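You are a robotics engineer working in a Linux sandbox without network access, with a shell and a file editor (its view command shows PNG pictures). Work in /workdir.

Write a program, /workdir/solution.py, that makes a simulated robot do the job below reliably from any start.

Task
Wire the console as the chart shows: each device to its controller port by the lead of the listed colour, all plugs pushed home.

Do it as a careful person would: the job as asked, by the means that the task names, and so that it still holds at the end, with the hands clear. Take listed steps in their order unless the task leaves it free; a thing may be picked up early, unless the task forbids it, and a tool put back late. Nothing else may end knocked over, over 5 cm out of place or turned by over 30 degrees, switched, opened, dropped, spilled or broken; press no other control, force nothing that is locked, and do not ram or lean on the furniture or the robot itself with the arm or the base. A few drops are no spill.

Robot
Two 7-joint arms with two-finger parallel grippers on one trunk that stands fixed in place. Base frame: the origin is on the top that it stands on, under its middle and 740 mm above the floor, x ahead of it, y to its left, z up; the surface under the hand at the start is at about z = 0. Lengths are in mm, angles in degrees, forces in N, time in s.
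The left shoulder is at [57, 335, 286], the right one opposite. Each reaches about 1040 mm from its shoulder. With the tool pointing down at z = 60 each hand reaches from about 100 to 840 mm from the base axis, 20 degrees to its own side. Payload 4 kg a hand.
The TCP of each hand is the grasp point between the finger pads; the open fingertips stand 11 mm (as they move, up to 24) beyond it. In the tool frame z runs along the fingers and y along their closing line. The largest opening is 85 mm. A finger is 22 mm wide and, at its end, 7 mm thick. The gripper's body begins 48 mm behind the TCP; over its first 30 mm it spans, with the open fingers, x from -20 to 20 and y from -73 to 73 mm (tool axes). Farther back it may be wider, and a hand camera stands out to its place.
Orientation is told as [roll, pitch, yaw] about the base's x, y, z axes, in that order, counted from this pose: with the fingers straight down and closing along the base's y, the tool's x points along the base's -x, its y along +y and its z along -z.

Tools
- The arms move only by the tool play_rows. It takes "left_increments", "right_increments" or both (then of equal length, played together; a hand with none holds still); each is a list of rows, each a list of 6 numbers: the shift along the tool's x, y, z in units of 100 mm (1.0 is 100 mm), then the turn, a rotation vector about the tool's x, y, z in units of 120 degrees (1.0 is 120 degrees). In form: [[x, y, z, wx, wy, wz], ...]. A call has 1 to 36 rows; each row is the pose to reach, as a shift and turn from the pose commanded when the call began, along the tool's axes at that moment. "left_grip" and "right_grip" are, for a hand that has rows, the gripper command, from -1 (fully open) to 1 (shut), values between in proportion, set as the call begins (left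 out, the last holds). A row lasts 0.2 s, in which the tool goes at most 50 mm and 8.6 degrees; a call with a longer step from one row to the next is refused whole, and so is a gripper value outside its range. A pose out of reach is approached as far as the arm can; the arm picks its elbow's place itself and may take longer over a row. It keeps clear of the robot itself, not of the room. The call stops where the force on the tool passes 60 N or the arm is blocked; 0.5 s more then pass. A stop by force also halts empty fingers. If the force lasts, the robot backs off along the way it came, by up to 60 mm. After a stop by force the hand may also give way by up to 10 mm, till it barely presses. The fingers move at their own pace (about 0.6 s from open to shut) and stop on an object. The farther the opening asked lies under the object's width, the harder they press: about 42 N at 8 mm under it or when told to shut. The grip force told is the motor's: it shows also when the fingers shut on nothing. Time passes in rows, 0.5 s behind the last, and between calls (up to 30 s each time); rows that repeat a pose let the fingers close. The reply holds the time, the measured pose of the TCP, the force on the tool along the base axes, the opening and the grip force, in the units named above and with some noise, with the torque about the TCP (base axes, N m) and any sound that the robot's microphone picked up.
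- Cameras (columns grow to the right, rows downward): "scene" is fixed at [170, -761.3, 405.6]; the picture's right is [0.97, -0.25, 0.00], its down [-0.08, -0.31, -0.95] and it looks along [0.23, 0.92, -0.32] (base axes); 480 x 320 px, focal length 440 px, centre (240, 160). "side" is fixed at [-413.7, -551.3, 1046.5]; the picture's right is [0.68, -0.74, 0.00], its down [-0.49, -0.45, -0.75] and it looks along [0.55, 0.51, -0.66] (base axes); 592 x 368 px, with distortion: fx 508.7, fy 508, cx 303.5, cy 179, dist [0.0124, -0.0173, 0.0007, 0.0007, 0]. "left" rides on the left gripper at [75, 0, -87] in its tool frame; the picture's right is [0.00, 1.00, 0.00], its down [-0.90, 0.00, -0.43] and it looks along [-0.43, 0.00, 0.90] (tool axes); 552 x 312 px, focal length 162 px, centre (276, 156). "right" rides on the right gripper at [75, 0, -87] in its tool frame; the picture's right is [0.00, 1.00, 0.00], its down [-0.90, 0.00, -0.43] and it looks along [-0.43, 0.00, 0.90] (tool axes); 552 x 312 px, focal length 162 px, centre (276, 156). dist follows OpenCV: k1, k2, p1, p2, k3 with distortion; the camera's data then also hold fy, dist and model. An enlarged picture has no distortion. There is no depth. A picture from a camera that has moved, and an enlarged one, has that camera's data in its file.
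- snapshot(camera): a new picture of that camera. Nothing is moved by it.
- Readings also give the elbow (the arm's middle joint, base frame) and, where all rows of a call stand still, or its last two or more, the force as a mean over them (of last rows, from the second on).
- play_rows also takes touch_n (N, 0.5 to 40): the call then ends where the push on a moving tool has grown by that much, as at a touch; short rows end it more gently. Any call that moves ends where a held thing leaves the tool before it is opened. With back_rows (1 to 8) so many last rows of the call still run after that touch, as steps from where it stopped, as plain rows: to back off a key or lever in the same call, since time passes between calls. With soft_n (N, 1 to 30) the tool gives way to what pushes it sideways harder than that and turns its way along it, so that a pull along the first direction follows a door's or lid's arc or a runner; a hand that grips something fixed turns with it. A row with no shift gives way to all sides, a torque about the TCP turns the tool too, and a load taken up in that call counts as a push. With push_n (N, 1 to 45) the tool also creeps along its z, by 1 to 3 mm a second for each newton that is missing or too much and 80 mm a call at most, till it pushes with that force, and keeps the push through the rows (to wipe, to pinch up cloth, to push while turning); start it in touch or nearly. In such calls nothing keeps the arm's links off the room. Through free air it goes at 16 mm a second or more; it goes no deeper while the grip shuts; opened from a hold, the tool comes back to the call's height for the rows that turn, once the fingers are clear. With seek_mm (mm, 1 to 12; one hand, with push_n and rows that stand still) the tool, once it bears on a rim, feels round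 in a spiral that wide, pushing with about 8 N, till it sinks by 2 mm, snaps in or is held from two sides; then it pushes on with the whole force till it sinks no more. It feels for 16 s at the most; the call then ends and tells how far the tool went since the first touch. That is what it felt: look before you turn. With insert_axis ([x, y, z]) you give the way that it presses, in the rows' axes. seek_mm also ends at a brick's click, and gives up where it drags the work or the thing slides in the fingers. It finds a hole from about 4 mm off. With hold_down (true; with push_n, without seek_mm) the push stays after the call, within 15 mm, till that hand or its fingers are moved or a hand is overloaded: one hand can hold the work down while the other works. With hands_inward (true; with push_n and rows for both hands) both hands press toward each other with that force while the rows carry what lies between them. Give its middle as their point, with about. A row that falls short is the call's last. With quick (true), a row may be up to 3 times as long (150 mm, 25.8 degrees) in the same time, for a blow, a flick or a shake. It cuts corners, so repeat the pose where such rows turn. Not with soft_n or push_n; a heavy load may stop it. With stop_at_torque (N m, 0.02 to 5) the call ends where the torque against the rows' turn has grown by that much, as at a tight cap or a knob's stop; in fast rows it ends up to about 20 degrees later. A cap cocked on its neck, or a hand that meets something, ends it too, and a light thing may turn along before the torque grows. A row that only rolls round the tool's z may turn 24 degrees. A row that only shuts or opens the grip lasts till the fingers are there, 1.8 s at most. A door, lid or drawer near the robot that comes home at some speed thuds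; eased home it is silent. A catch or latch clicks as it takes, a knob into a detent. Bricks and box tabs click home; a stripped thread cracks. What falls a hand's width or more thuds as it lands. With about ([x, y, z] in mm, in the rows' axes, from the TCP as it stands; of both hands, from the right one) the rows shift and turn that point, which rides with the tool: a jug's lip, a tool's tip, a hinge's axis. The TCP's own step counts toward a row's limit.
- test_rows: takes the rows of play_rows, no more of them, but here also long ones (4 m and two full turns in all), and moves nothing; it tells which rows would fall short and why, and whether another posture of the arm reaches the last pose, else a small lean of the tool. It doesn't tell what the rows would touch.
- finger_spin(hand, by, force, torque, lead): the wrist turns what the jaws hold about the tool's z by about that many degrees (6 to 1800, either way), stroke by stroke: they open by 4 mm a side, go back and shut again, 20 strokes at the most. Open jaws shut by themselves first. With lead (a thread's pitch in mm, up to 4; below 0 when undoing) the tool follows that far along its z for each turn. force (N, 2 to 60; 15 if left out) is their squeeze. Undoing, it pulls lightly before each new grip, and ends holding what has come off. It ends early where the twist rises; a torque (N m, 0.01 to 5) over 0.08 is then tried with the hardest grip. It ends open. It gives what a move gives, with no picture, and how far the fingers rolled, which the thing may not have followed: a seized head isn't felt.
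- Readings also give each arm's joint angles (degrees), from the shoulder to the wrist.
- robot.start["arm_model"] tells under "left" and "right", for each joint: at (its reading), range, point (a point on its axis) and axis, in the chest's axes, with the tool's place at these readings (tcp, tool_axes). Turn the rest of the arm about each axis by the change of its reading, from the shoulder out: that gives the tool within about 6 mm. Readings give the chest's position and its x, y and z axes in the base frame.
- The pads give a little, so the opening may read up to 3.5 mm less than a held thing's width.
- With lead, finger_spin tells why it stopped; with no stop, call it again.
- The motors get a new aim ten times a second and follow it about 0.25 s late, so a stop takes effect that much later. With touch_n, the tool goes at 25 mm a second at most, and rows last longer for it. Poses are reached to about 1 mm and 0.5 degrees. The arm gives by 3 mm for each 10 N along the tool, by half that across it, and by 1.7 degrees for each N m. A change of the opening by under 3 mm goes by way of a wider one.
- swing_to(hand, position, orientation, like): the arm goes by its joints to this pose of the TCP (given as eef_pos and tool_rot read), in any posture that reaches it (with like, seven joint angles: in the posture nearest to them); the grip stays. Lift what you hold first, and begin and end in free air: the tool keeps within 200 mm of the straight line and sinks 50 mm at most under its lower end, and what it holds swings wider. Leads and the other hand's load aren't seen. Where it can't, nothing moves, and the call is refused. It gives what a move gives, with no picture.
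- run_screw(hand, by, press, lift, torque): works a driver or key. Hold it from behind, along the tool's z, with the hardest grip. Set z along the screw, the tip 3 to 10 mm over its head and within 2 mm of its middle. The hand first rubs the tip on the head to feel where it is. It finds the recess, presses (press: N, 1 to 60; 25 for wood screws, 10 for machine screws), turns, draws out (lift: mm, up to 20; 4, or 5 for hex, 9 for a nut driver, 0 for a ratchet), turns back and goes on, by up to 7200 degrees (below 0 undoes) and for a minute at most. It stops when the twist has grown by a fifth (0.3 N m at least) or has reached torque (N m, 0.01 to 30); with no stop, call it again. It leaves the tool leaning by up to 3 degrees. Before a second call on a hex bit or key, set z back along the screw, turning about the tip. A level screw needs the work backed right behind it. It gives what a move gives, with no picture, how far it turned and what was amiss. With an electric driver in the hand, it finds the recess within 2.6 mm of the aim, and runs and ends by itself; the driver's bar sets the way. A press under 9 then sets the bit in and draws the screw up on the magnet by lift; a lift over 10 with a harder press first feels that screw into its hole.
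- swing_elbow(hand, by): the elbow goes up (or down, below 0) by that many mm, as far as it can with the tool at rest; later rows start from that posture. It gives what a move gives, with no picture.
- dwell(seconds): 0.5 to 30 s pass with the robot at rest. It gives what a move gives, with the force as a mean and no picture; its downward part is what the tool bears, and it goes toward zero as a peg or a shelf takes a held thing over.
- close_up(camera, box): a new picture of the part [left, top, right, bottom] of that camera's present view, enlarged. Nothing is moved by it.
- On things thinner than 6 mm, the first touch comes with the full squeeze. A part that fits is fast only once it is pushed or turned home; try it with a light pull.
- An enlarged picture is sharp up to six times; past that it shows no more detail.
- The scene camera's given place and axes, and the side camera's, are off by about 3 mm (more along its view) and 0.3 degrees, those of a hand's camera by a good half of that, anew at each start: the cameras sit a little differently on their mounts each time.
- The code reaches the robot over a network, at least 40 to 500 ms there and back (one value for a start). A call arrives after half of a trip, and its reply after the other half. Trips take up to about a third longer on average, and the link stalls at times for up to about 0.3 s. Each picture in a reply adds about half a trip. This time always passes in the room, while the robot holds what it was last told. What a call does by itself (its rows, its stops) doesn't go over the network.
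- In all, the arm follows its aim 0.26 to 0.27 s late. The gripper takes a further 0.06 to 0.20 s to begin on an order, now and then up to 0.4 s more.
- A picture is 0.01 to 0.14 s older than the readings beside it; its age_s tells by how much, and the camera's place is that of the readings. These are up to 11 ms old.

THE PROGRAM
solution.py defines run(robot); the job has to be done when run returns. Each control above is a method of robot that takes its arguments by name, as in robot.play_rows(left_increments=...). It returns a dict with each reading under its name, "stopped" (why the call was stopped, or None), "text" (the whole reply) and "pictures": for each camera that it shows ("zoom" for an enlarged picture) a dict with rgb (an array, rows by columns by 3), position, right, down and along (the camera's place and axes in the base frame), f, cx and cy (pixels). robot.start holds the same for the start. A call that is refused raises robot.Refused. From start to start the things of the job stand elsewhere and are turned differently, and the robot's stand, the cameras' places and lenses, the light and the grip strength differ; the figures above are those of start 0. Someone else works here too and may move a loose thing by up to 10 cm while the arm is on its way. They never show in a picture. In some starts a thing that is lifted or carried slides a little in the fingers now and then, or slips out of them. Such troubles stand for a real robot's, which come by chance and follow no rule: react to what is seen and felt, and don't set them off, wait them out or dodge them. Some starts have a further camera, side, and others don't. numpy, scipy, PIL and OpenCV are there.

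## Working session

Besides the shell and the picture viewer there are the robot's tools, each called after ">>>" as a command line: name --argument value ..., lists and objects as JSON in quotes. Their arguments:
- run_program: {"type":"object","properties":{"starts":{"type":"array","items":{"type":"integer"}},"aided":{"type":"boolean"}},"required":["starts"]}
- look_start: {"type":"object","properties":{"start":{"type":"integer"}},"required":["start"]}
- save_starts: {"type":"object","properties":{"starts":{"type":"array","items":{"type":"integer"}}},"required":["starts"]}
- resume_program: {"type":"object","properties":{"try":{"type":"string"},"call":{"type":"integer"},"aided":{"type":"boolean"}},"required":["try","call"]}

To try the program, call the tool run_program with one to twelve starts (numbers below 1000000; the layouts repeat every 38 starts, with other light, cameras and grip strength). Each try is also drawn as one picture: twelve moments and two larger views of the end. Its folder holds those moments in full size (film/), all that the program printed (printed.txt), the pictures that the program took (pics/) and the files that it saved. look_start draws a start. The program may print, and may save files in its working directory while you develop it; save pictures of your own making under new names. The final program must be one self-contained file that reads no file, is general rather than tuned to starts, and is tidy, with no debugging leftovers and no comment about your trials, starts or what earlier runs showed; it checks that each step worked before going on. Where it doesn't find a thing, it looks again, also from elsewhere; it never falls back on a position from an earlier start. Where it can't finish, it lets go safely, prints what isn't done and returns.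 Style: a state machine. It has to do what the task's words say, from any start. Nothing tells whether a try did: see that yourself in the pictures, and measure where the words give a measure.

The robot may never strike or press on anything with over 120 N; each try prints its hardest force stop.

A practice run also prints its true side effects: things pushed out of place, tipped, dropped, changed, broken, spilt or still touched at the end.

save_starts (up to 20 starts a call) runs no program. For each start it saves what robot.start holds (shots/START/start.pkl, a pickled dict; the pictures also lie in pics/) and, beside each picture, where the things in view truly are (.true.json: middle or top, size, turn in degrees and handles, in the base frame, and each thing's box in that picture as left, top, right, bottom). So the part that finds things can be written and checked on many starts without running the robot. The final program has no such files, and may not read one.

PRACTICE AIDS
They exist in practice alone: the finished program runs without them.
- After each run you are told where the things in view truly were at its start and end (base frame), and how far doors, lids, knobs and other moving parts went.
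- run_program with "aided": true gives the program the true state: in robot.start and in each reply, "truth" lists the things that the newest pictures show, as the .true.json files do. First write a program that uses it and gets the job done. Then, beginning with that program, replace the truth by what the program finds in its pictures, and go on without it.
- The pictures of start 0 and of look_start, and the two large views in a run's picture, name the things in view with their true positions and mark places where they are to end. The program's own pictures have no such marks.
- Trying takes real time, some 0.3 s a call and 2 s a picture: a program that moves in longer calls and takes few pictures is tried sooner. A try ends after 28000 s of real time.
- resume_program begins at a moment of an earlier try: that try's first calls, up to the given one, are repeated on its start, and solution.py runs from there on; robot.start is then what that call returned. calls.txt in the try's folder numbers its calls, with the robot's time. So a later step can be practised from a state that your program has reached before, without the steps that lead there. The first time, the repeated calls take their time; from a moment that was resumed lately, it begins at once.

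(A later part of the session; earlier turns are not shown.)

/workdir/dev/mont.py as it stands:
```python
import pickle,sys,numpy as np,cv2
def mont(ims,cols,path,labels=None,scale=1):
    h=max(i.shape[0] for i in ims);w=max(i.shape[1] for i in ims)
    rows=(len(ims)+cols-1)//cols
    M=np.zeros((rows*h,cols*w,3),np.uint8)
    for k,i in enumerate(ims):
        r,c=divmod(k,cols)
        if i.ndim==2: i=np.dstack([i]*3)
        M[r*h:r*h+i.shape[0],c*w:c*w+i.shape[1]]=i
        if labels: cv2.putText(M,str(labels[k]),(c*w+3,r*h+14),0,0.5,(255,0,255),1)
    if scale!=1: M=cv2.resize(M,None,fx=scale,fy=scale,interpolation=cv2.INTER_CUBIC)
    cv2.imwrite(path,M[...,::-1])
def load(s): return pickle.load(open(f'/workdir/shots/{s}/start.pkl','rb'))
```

View /workdir/view/scene0.png

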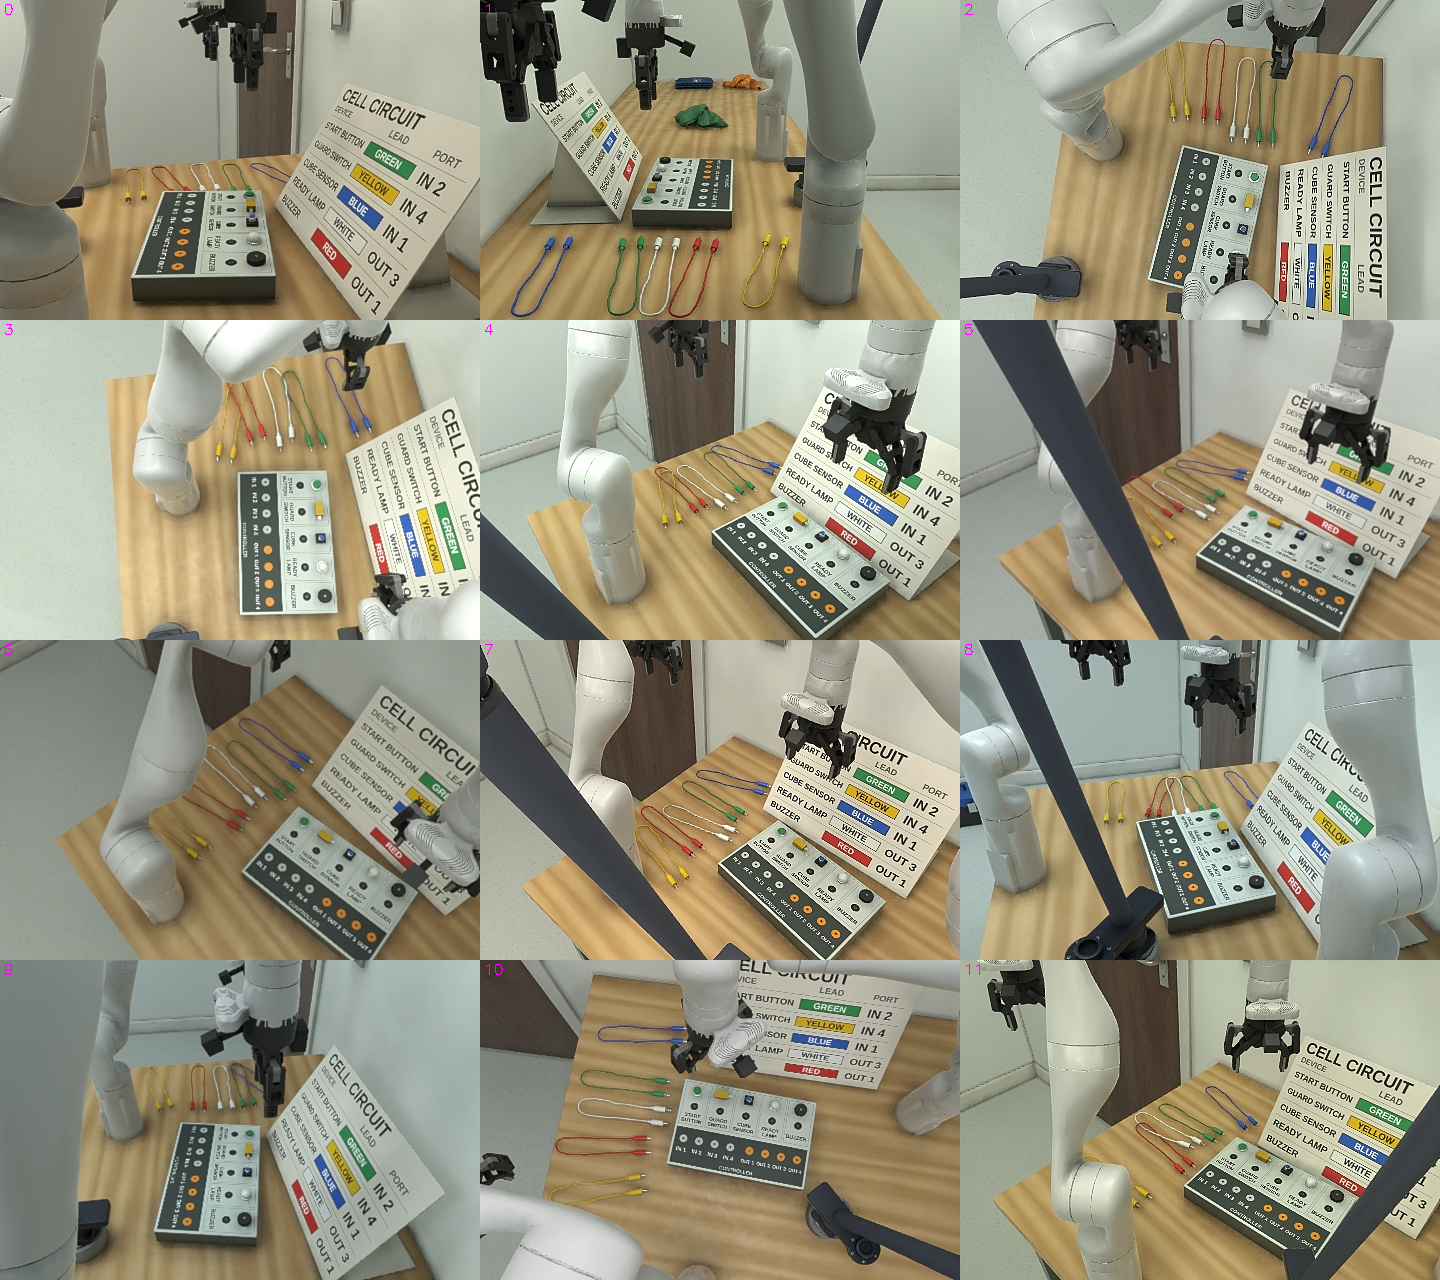

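View /workdir/view/right0.png

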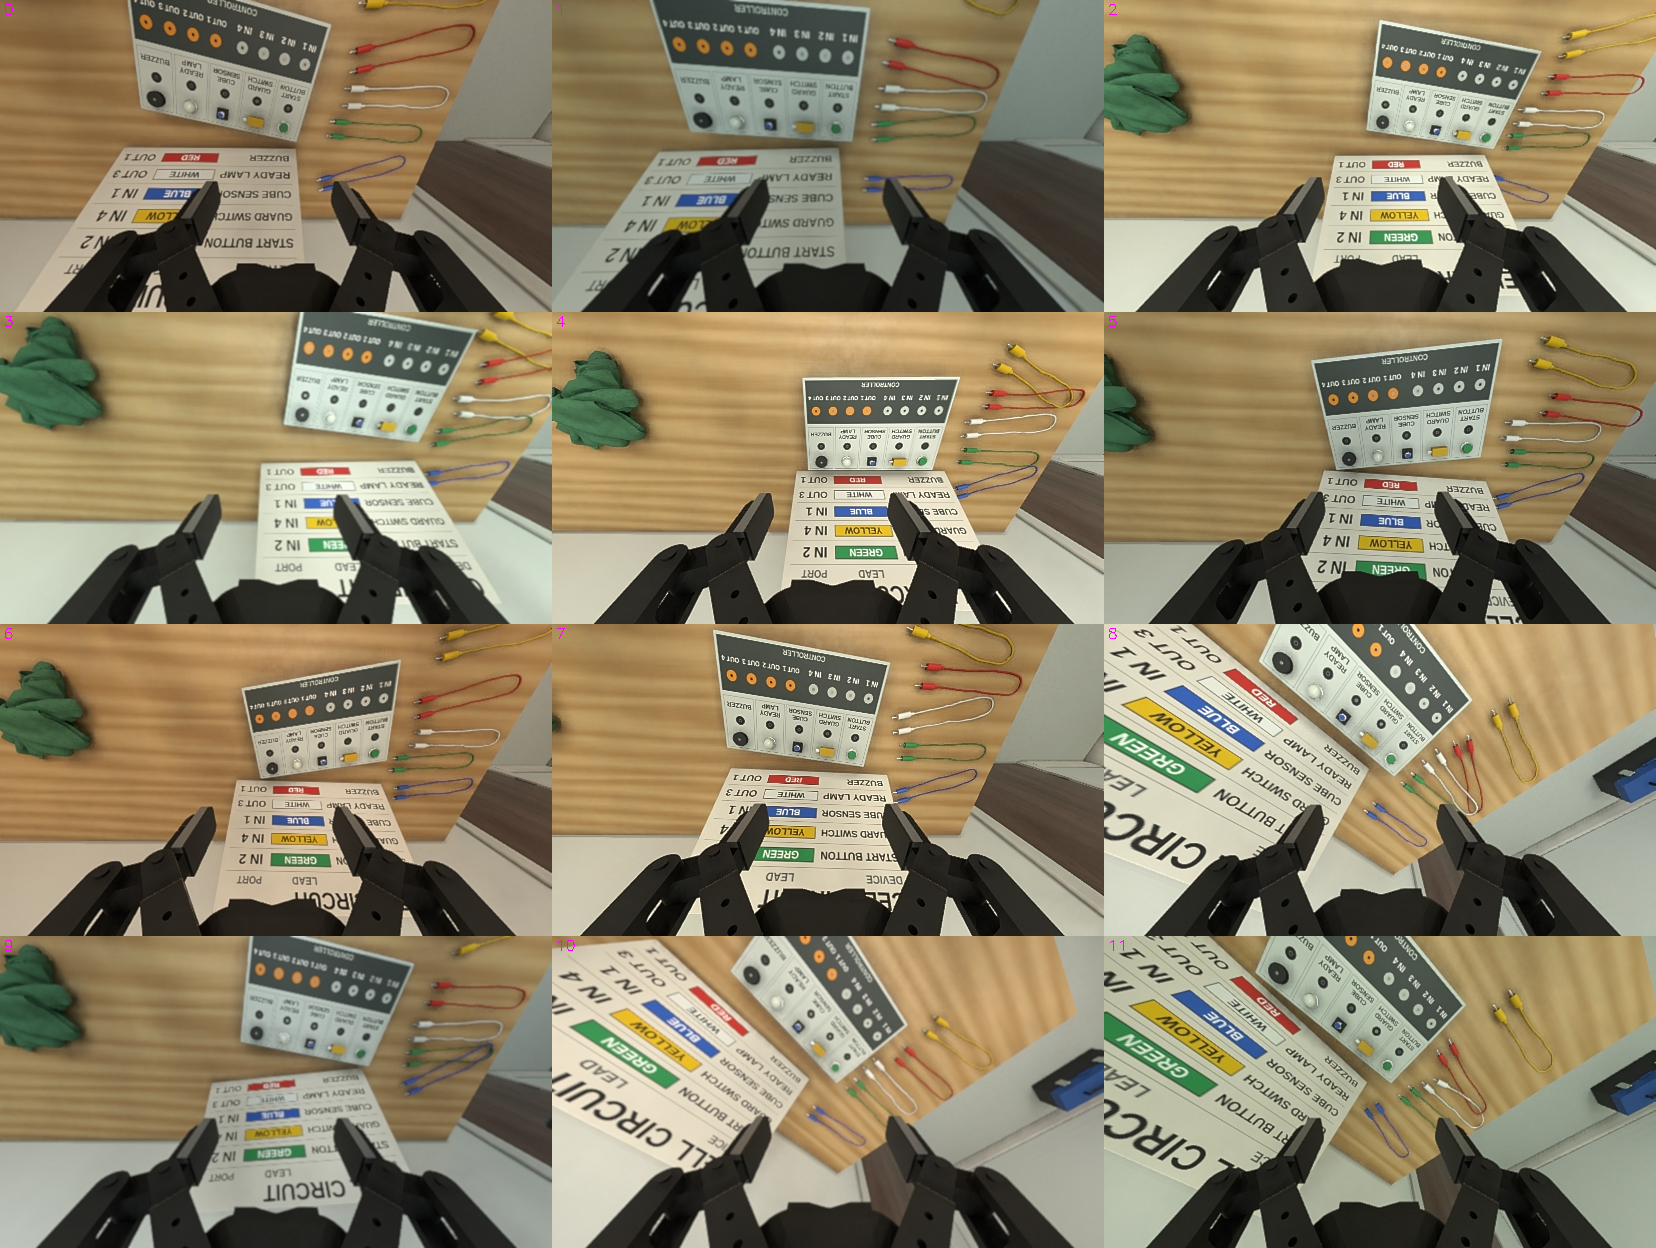

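View /workdir/view/scene12.png

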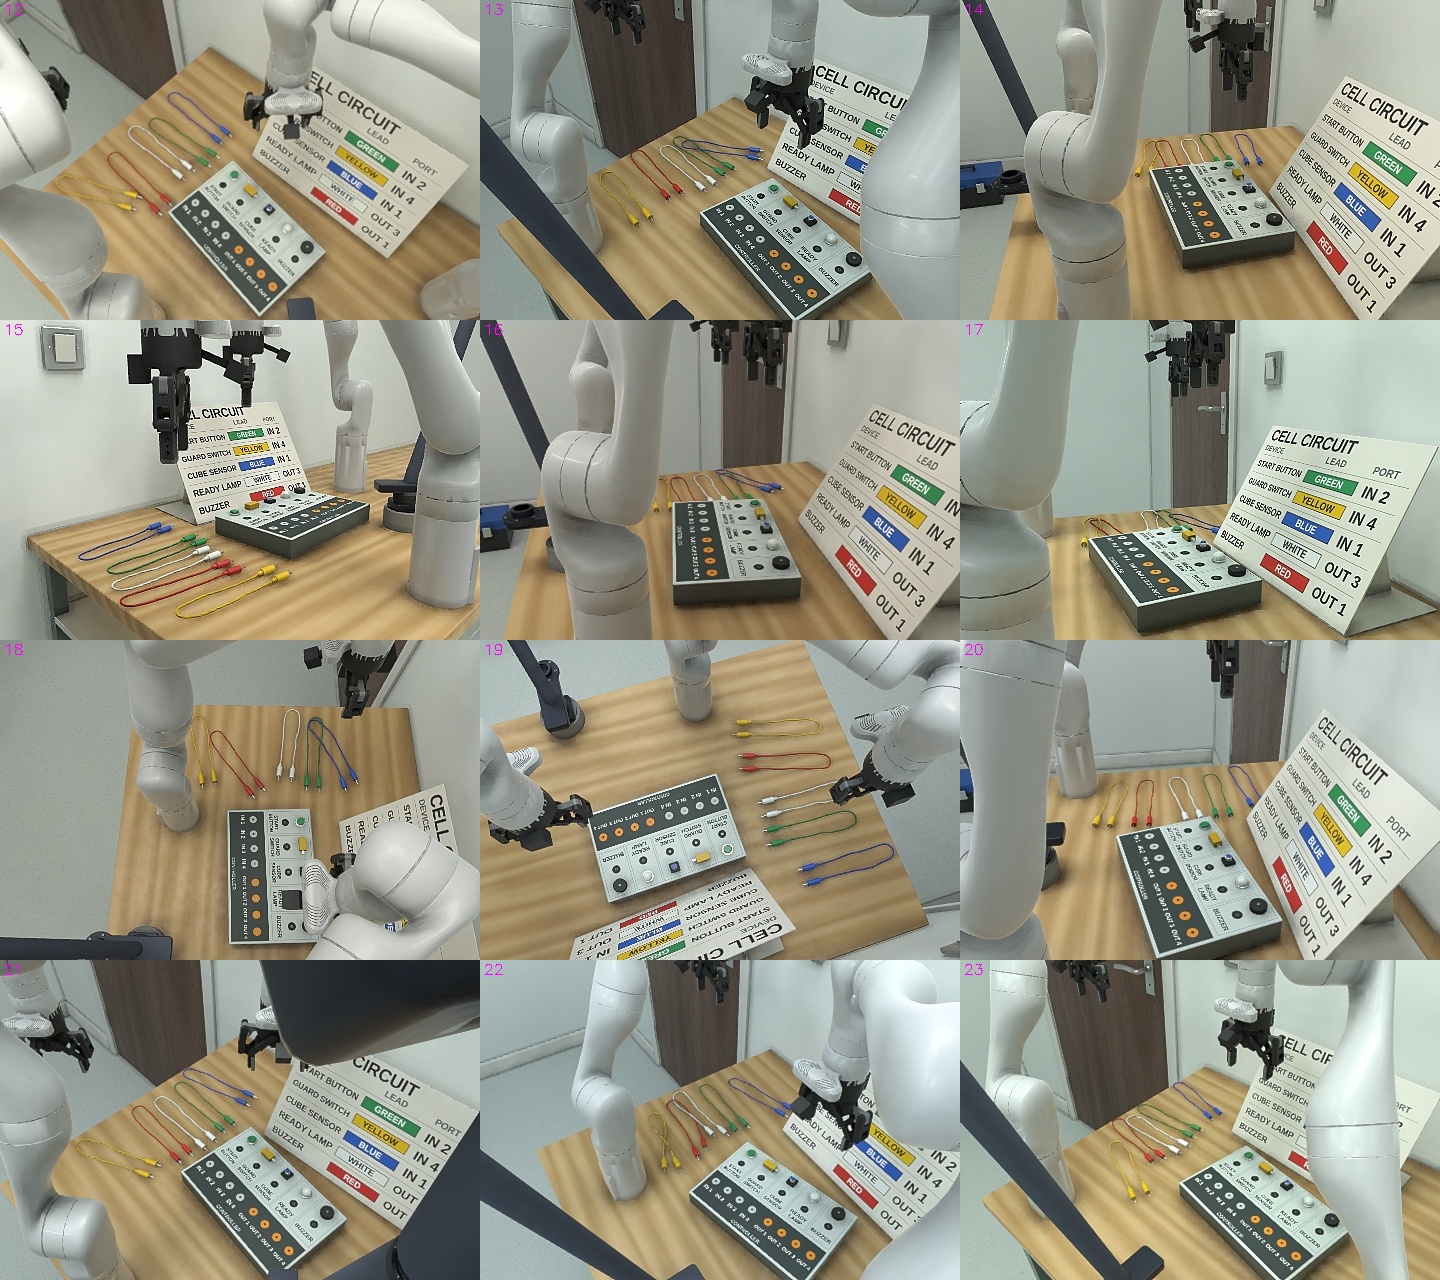

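View /workdir/view/side0.png

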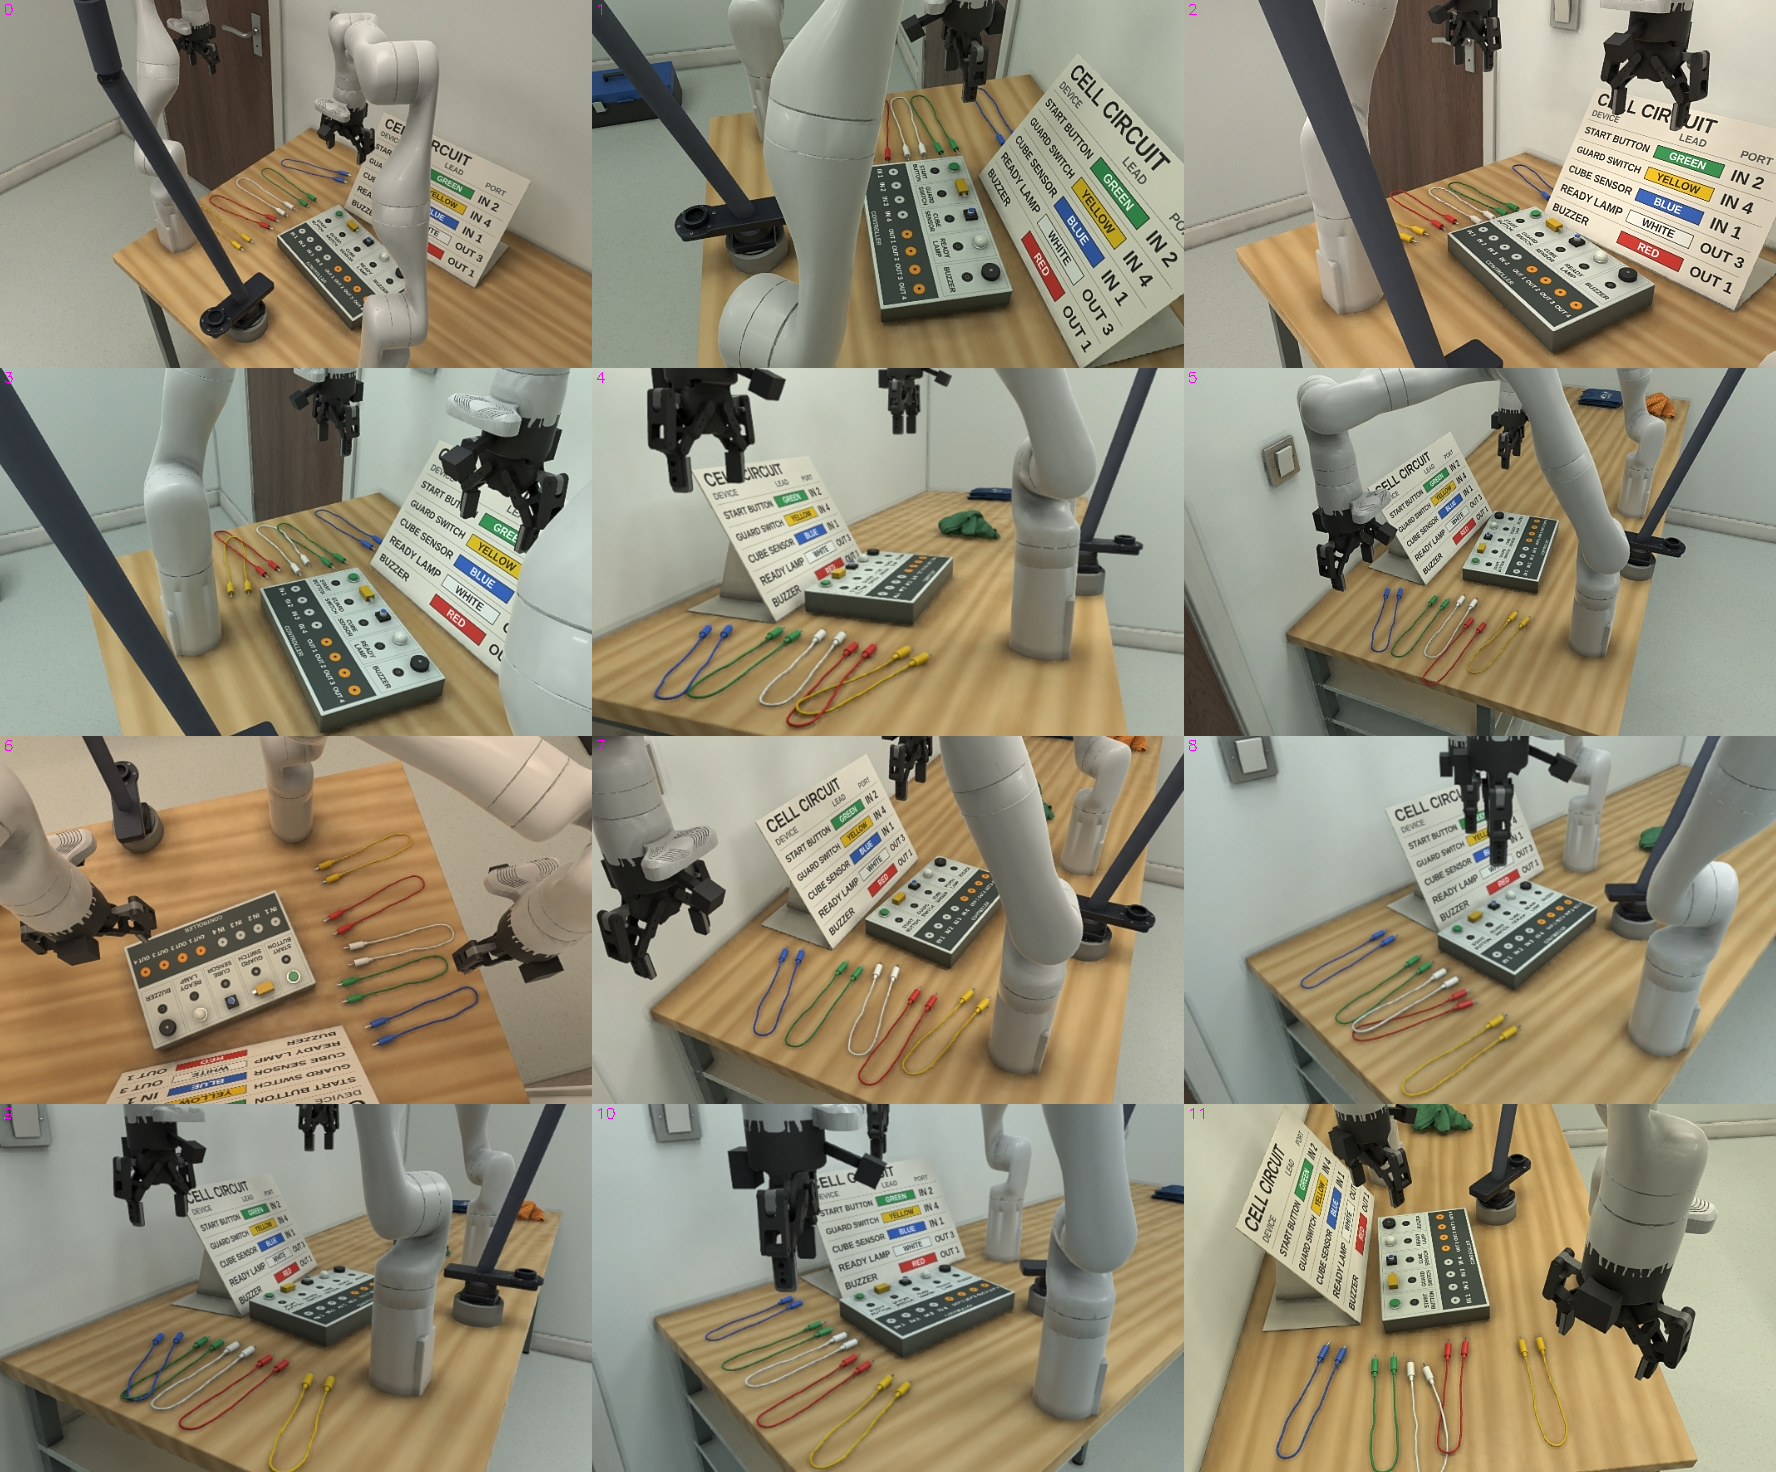

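```bash
cd /workdir; cat > dev/base.py <<'E'
import pickle, time
import numpy as np, cv2
from scipy.spatial.transform import Rotation as Rot
R0=np.diag([-1.,1,-1])
def rot_of(rpy): return Rot.from_euler('xyz',rpy,degrees=True).as_matrix()@R0
def rpy_of(R): return Rot.from_matrix(R@R0).as_euler('xyz',degrees=True)
def Rz(a): return Rot.from_euler('z',a,degrees=True).as_matrix()
def Ry(a): return Rot.from_euler('y',a,degrees=True).as_matrix()
def Rx(a): return Rot.from_euler('x',a,degrees=True).as_matrix()
def proj(c,P):
    d=np.asarray(P,float)-c['position']; z=d@c['along']
    return np.stack([c['cx']+c['f']*(d@c['right'])/z,c['cy']+c['f']*(d@c['down'])/z],-1)
class B:
    def __init__(s,robot):
        s.r=robot; s.last=robot.start; s.log=[]; s.cams=dict(robot.start['pictures'])
    def pose(s,h): return np.array(s.last[h+'_eef_pos']),rot_of(s.last[h+'_tool_rot'])
    def take(s,o):
        if 'left_eef_pos' in o: s.last=o
        for k,v in o.get('pictures',{}).items():
            if k!='zoom': s.cams[k]=v
        return o
    def move(s,h,p,R=None,grip=None,step=45,**kw):
        p0,Rc=s.pose(h)
        if R is None: R=Rc
        d=Rc.T@(np.array(p)-p0); w=Rot.from_matrix(Rc.T@R).as_rotvec(degrees=True)
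        n=int(max(1,np.ceil(np.linalg.norm(d)/step),np.ceil(np.linalg.norm(w)/8)))
        rows=[[float(x) for x in np.r_[d/100,w/120]*(i+1)/n] for i in range(n)]
        a={h+'_increments':rows}
        if grip is not None: a[h+'_grip']=grip
        t=time.time()
        o=s.take(s.r.play_rows(**a,**kw))
        print('move',h,np.round(p,1),'->',o[h+'_eef_pos'],o[h+'_tool_rot'],'F',o[h+'_force'],'w',o[h+'_grip_width'],o[h+'_finger_force'],o['stopped'],list(o['pictures']),'t',o['time_s'],'real %.1f'%(time.time()-t))
        return o
    def zoom(s,cam,P,half,name):
        c=s.cams[cam]
        if cam in('left','right'):
            p,R=s.pose(cam); c=dict(c); c['position']=p+R@np.array([75,0,-87.]); c['right']=R[:,1]; c['down']=R@np.array([-.9031,0,-.4294]); c['along']=R@np.array([-.4294,0,.9031])
        u,v=proj(c,P); H,W=c['rgb'].shape[:2]
        hw=half; hh=half*H/W
        u=np.clip(u,hw,W-hw); v=np.clip(v,hh,H-hh)
        t=time.time()
        o=s.r.close_up(camera=cam,box=[float(u-hw),float(v-hh),float(u+hw),float(v+hh)])
        z=o['pictures']['zoom']; print('zoom',name,z['rgb'].shape,z['f'],z['cx'],z['cy'],'real %.1f'%(time.time()-t))
        s.log.append((name,z,{k:v for k,v in s.last.items() if k!='pictures'},o.get('truth')))
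        return z
    def snap(s,cam,name):
        o=s.take(s.r.snapshot(camera=cam)); z=o['pictures'][cam]
        s.log.append((name,z,{k:v for k,v in s.last.items() if k!='pictures'},o.get('truth')))
        return o
    def save(s): pickle.dump(s.log,open('log.pkl','wb'))
E
cat dev/base.py > solution.py; cat >> solution.py <<'E'
def run(robot):
    b=B(robot)
    T=robot.start['truth']; print(T)
    con=[t for t in T if t['name']=='wiring console'][0]
    C=np.array(con['centre']); 
    o=b.snap('side','side'); print(o.keys()); print(o['text'])
    # gripper shape
    pl,_=b.pose('left')
    P=np.array([400,480,150.])
    for k,yaw in enumerate([0,-45,-90,45]):
        o=b.move('left',P,Rz(yaw)@R0,grip=0.7 if k%2==0 else -1)
        if k==0: print(o['text'])
        b.zoom('side',P+[0,0,100],170,f'grip_side{yaw}')
        b.zoom('scene',P+[0,0,100],110,f'grip_scene{yaw}')
    b.move('left',[400,560,300],R0)
    # console from above
    R=Ry(25.4)@R0
    cam=np.array([C[0]-10,C[1],260]); 
    b.move('right',cam-R@np.array([75,0,-87.]),R)
    b.snap('right','con')
    b.zoom('right',C,150,'con_all')
    for dx in(-50,50):
        for dy in(-90,90):
            b.zoom('right',C+[dx,dy,10],85,f'con{dx}_{dy}')
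    pg=[t for t in T if t['name']=='red plug'][0]
    cam=np.array(pg['centre'])+[0,0,190]
    b.move('right',[375,-100,300],R0)
    b.move('left',cam-R@np.array([75,0,-87.]),R)
    b.snap('left','plug')
    b.zoom('left',pg['centre'],46,'plugz')
    b.save()
E
```

```text
(no output)
```

>>> run_program --starts '[7]' --aided true

```text
start 7: the program crashed; ended at 0 s after 0 calls; force stops 0; side effects: none; picture: runs/003_start7/film.png
truly, at the start (base frame, mm): green lead middle [410.0, 395.0, 2.0]; green plug middle [391.0, 277.0, 7.0], turned -137.0 degrees; green plug middle [426.0, 277.0, 7.0], turned -5.0 degrees; yellow lead middle [186.0, 365.0, 2.0]; yellow plug middle [139.0, 255.0, 7.0], turned -28.0 degrees; yellow plug middle [173.0, 246.0, 7.0], turned -28.0 degrees; blue lead middle [501.0, 399.0, 2.0]; blue plug middle [522.0, 282.0, 7.0], turned -158.0 degrees; blue plug middle [555.0, 293.0, 7.0], turned 12.0 degrees; white lead middle [317.0, 367.0, 2.0]; white plug middle [323.0, 247.0, 7.0], turned -65.0 degrees; white plug middle [357.0, 254.0, 7.0], turned 7.0 degrees; red lead middle [254.0, 406.0, 2.0]; red plug middle [229.0, 289.0, 7.0], turned -157.0 degrees; red plug middle [263.0, 287.0, 7.0], turned -7.0 degrees; wiring chart middle [559.0, 21.0, 133.0], turned -93.0 degrees
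truly, at the end (base frame, mm): green lead middle [410.0, 395.0, 2.0]; green plug middle [391.0, 277.0, 7.0], turned -137.0 degrees; green plug middle [426.0, 277.0, 7.0], turned -5.0 degrees; yellow lead middle [186.0, 365.0, 2.0]; yellow plug middle [139.0, 255.0, 7.0], turned -28.0 degrees; yellow plug middle [173.0, 246.0, 7.0], turned -28.0 degrees; blue lead middle [501.0, 399.0, 2.0]; blue plug middle [522.0, 282.0, 7.0], turned -158.0 degrees; blue plug middle [555.0, 293.0, 7.0], turned 12.0 degrees; white lead middle [317.0, 367.0, 2.0]; white plug middle [323.0, 247.0, 7.0], turned -65.0 degrees; white plug middle [357.0, 254.0, 7.0], turned 7.0 degrees; red lead middle [254.0, 406.0, 2.0]; red plug middle [229.0, 289.0, 7.0], turned -157.0 degrees; red plug middle [263.0, 287.0, 7.0], turned -7.0 degrees; wiring chart middle [559.0, 21.0, 133.0], turned -93.0 degrees
tilt': 90, 'foot_top_z': [0.0, 13.0]}, {'name': 'green plug', 'centre': [426.0, 277.0, 7.0], 'size': [13.0, 13.0, 51.0], 'yaw': -5.0, 'tilt': 90, 'foot_top_z': [0.0, 13.0]}, {'name': 'yellow lead', 'centre': [186.0, 365.0, 2.0], 'corners': [[145.0, 278.0, 6.0], [179.0, 269.0, 6.0], [220.0, 439.0, 2.0], [196.0, 445.0, 2.0]], 'top_z': 6.0}, {'name': 'yellow plug', 'centre': [139.0, 255.0, 7.0], 'size': [13.0, 13.0, 51.0], 'yaw': -28.0, 'tilt': 90, 'foot_top_z': [0.0, 13.0]}, {'name': 'yellow plug', 'centre': [173.0, 246.0, 7.0], 'size': [13.0, 13.0, 51.0], 'yaw': -28.0, 'tilt': 90, 'foot_top_z': [0.0, 13.0]}, {'name': 'blue lead', 'centre': [501.0, 399.0, 2.0], 'corners': [[460.0, 474.0, 2.0], [515.0, 304.0, 6.0], [548.0, 315.0, 6.0], [485.0, 482.0, 2.0]], 'top_z': 6.0}, {'name': 'blue plug', 'centre': [522.0, 282.0, 7.0], 'size': [13.0, 13.0, 51.0], 'yaw': -158.0, 'tilt': 90, 'foot_top_z': [0.0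, 13.0]}, {'name': 'blue plug', 'centre': [555.0, 293.0, 7.0], 'size': [13.0, 13.0, 51.0], 'yaw': 12.0, 'tilt': 90, 'foot_top_z': [0.0, 13.0]}, {'name': 'white lead', 'centre': [317.0, 367.0, 2.0], 'corners': [[288.0, 443.0, 2.0], [318.0, 271.0, 6.0], [352.0, 277.0, 6.0], [314.0, 449.0, 2.0]], 'top_z': 6.0}, {'name': 'white plug', 'centre': [323.0, 247.0, 7.0], 'size': [13.0, 13.0, 51.0], 'yaw': -65.0, 'tilt': 90, 'foot_top_z': [0.0, 13.0]}, {'name': 'white plug', 'centre': [357.0, 254.0, 7.0], 'size': [13.0, 13.0, 51.0], 'yaw': 7.0, 'tilt': 90, 'foot_top_z': [0.0, 13.0]}, {'name': 'red lead', 'centre': [254.0, 406.0, 2.0], 'corners': [[230.0, 313.0, 6.0], [265.0, 310.0, 6.0], [275.0, 488.0, 2.0], [249.0, 490.0, 2.0]], 'top_z': 6.0}, {'name': 'red plug', 'centre': [229.0, 289.0, 7.0], 'size': [13.0, 13.0, 51.0], 'yaw': -157.0, 'tilt': 90, 'foot_top_z': [0.0, 13.0]}, {'name': 'red plug', 'centre': [263.0, 287.0, 7.0], 'size': [13.0, 13.0, 51.0], 'yaw': -7.0, 'tilt': 90, 'foot_top_z': [0.0, 13.0]}, {'name': 'wiring chart', 'centre': [559.0, 21.0, 133.0], 'size': [420.0, 193.0, 265.0], 'yaw': -93.0, 'tilt': 0, 'foot_top_z': [0.0, 265.0]}]
Traceback (most recent call last):
  File "solution.py", line 54, in run
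    con=[t for t in T if t['name']=='wiring console'][0]
        ~~~~~~~~~~~~~~~~~~~~~~~~~~~~~~~~~~~~~~~~~~~~~^^^
IndexError: list index out of range
```

```bash
cd /workdir; sed -i "s/; print(T)//" solution.py
```

```text
(no output)
```

>>> run_program --starts '[6]' --aided true

```text
start 6: the program ran to its end; ended at 25 s after 25 calls; force stops 0; side effects: none; picture: runs/004_start6/film.png
truly, at the start (base frame, mm): green lead middle [449.0, 473.0, 2.0]; green plug middle [437.0, 354.0, 7.0], turned -133.0 degrees; green plug middle [472.0, 356.0, 7.0], turned -2.0 degrees; yellow lead middle [172.0, 493.0, 2.0]; yellow plug middle [178.0, 374.0, 7.0], turned 3.0 degrees; yellow plug middle [213.0, 381.0, 7.0], turned -23.0 degrees; blue lead middle [530.0, 507.0, 2.0]; blue plug middle [528.0, 387.0, 7.0], turned -169.0 degrees; blue plug middle [562.0, 392.0, 7.0], turned 0.0 degrees; white lead middle [385.0, 507.0, 2.0]; white plug middle [369.0, 389.0, 7.0], turned -136.0 degrees; white plug middle [403.0, 390.0, 7.0], turned -4.0 degrees; red lead middle [281.0, 484.0, 2.0]; red plug middle [295.0, 365.0, 7.0], turned -141.0 degrees; red plug middle [329.0, 375.0, 7.0], turned 12.0 degrees; wiring console middle [353.0, 117.0, 32.0], turned -81.0 degrees
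truly, at the end (base frame, mm): green lead middle [449.0, 473.0, 2.0]; green plug middle [437.0, 354.0, 7.0], turned -133.0 degrees; green plug middle [472.0, 356.0, 7.0], turned -2.0 degrees; yellow lead middle [172.0, 493.0, 2.0]; yellow plug middle [178.0, 374.0, 7.0], turned 3.0 degrees; yellow plug middle [213.0, 381.0, 7.0], turned -23.0 degrees; blue lead middle [530.0, 507.0, 2.0]; blue plug middle [528.0, 387.0, 7.0], turned -169.0 degrees; blue plug middle [562.0, 392.0, 7.0], turned 0.0 degrees; white lead middle [385.0, 507.0, 2.0]; white plug middle [369.0, 389.0, 7.0], turned -136.0 degrees; white plug middle [403.0, 390.0, 7.0], turned -4.0 degrees; red lead middle [281.0, 484.0, 2.0]; red plug middle [295.0, 365.0, 7.0], turned -141.0 degrees; red plug middle [329.0, 375.0, 7.0], turned 12.0 degrees; wiring console middle [353.0, 117.0, 32.0], turned -81.0 degrees
] -> [399.5, 479.7, 148.7] [-0.1, 0.1, 0.0] F [-0.3, -0.4, 0.5] w 13.4 0.0 None [] t 2.0 real 1.2
time_s: 2.0
left_eef_pos: [399.5, 479.7, 148.7]
left_tool_rot: [-0.1, 0.1, 0.0]
left_force: [-0.3, -0.4, 0.5]
left_wrist_torque: [0.02, 0.02, -0.01]
left_grip_width: 13.4
left_finger_force: 0.0
left_joint angles: [6.7, 23.9, 41.1, 115.2, -20.9, 48.5, -133.9]
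left_elbow: [235.1, 317.7, 670.0]
right_eef_pos: [375.7, 14.1, 346.0]
right_tool_rot: [0.0, 0.0, 0.0]
right_force: [0.1, 0.4, -0.4]
right_wrist_torque: [-0.02, -0.04, 0.02]
right_grip_width: 85.1
right_finger_force: 0.1
right_joint angles: [49.9, 21.3, 4.1, 72.8, -1.5, 86.0, 134.0]
right_elbow: [162.3, -217.3, 678.9]
left joints allow a turn about the tool's z of: [360.0, -90.0]
chest position: [0.0, -0.0, 285.7]
chest axes: [[1.0, 0.0, 0.0], [0.0, 1.0, 0.0], [0.0, 0.0, 1.0]]
zoom grip_side0 (373, 592, 3) 870.5 89.9 201.1 real 1.0
zoom grip_scene0 (320, 480, 3) 958.9 255.7 349.0 real 0.7
move left [400. 480. 150.] -> [400.8, 480.0, 151.3] [0.1, 0.0, -45.1] F [0.6, 0.1, -0.6] w 84.9 0.0 None [] t 4.8 real 1.2
zoom grip_side-45 (373, 592, 3) 870.5 89.9 201.1 real 0.9
zoom grip_scene-45 (320, 480, 3) 958.9 255.7 349.0 real 0.6
move left [400. 480. 150.] -> [399.6, 480.1, 150.0] [-0.1, 0.2, -90.2] F [0.0, 0.3, 0.5] w 12.9 0.0 None [] t 7.4 real 1.2
zoom grip_side-90 (373, 592, 3) 870.5 89.9 201.1 real 1.0
zoom grip_scene-90 (320, 480, 3) 958.9 255.7 349.0 real 0.7
move left [400. 480. 150.] -> [399.7, 479.7, 149.7] [0.0, -0.1, 45.4] F [-1.1, -0.5, 0.4] w 84.9 0.0 None [] t 12.2 real 2.7
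zoom grip_side45 (373, 592, 3) 870.5 89.9 201.1 real 1.1
zoom grip_scene45 (320, 480, 3) 958.9 255.7 349.0 real 0.6
move left [400 560 300] -> [399.3, 561.6, 300.6] [-0.4, -0.1, -0.2] F [0.3, -0.4, 0.7] w 84.9 0.1 None [] t 14.9 real 1.4
move right [373.4 117.  149.2] -> [374.0, 117.6, 149.4] [-0.2, 25.5, -0.3] F [0.4, 0.2, 0.3] w 85.1 0.1 None [] t 16.7 real 1.3
zoom con_all (312, 552, 3) 297.5 276.4 143.6 real 0.7
zoom con-50_-90 (312, 552, 3) 524.9 493.5 252.6 real 0.7
zoom con-50_90 (312, 552, 3) 524.9 60.4 254.2 real 0.6
zoom con50_-90 (312, 552, 3) 525.0 492.6 12.2 real 0.6
zoom con50_90 (312, 552, 3) 524.9 59.5 13.3 real 0.7
move right [ 375 -100  300] -> [377.1, -101.4, 298.1] [0.3, -0.1, 0.4] F [0.4, -0.1, 0.0] w 85.1 0.0 None [] t 21.6 real 1.7
move left [325.4 365.   86.2] -> [325.7, 365.6, 84.7] [0.3, 25.3, 0.1] F [0.7, 0.1, 0.5] w 84.9 0.1 None [] t 23.9 real 1.4
zoom plugz (312, 552, 3) 970.1 280.8 158.4 real 0.8
```

```bash
cd /workdir; ls runs/004_start6 runs/004_start6/pics; head -c 1500 runs/004_start6/printed.txt; head -5 runs/004_start6/calls.txt; cd dev; python3 -c "
from mont import *
L=pickle.load(open('../runs/004_start6/log.pkl','rb'))
mont([l[1]['rgb'] for l in L if l[0].startswith('grip_side')],2,'../view/a.png',scale=1.3)
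mont([l[1]['rgb'] for l in L if l[0].startswith('con') or l[0].startswith('plug')],2,'../view/b.png',scale=1.3)
"
```

```text
runs/004_start6:
calls.txt
film
film.png
log.pkl
pics
printed.txt
solution.py

runs/004_start6/pics:
000_left.json
000_left.png
000_right.json
000_right.png
000_scene.json
000_scene.png
000_side.json
000_side.png
001_side.json
001_side.png
003_zoom.json
003_zoom.png
004_zoom.json
004_zoom.png
006_zoom.json
006_zoom.png
007_zoom.json
007_zoom.png
010_zoom.json
010_zoom.png
011_zoom.json
011_zoom.png
014_zoom.json
014_zoom.png
015_zoom.json
015_zoom.png
018_right.json
018_right.png
019_zoom.json
019_zoom.png
020_zoom.json
020_zoom.png
022_zoom.json
022_zoom.png
023_zoom.json
023_zoom.png
024_zoom.json
024_zoom.png
028_left.json
028_left.png
029_zoom.json
029_zoom.png
dict_keys(['stopped', 'text', 'taken', 'truth', 'pictures'])
taken
move left [400. 480. 150.] -> [399.5, 479.7, 148.7] [-0.1, 0.1, 0.0] F [-0.3, -0.4, 0.5] w 13.4 0.0 None [] t 2.0 real 1.2
time_s: 2.0
left_eef_pos: [399.5, 479.7, 148.7]
left_tool_rot: [-0.1, 0.1, 0.0]
left_force: [-0.3, -0.4, 0.5]
left_wrist_torque: [0.02, 0.02, -0.01]
left_grip_width: 13.4
left_finger_force: 0.0
left_joint angles: [6.7, 23.9, 41.1, 115.2, -20.9, 48.5, -133.9]
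left_elbow: [235.1, 317.7, 670.0]
right_eef_pos: [375.7, 14.1, 346.0]
right_tool_rot: [0.0, 0.0, 0.0]
right_force: [0.1, 0.4, -0.4]
right_wrist_torque: [-0.02, -0.04, 0.02]
right_grip_width: 85.1
right_finger_force: 0.1
right_joint angles: [49.9, 21.3, 4.1, 72.8, -1.5, 86.0, 134.0]
right_elbow: [162.3, -217.3, 678.9]
left joints allow a turn about the tool's z of: [360.0, -90.0]
chest position: [0.0, -0.0, 285.7]
chest axes: [[1.0, 0.0, 0.0], [0.0, 1.0, 0.0], [0.0, 0.0, 1.0]]
zoom grip_side0 (373, 592, 3) 870.5 89.9 201.1 real 1.0
zoom grip_scene0 (320, 480, 3) 958.9 255.7 349.0 real 0.7
move left [400. 480. 150.] -> [400.8, 480.0, 151.3] [0.1, 0.0, -45.1] F [0.6, 0.1, -0.6] w 84.9 0.0 None [] t 4.8 real 1.2
zoom grip_side-45 (373, 592, 3) 870.5 89.9 201.1 real 0.9
zoom grip_scene-45 (320, 480, 3) 958.9 255.7 349.0 real 0.6
move left [400. 480. 150.] -> [399.6, 480.1, 150.0] [-0.1, 0.2, -90.2] F [0.0, 0.3, 0.5] w 12.9 0.0 None [] t 7.4 real 1.2
zoom grip_side-90 (373, 592, 3) 870.5 89.9 201.1 real 1.0
zoom grip_scene-90 (320, 480, 3) 91 0.1 s snapshot
2 2.0 s play_rows
3 2.2 s close_up
4 2.6 s close_up
5 4.8 s play_rows
```

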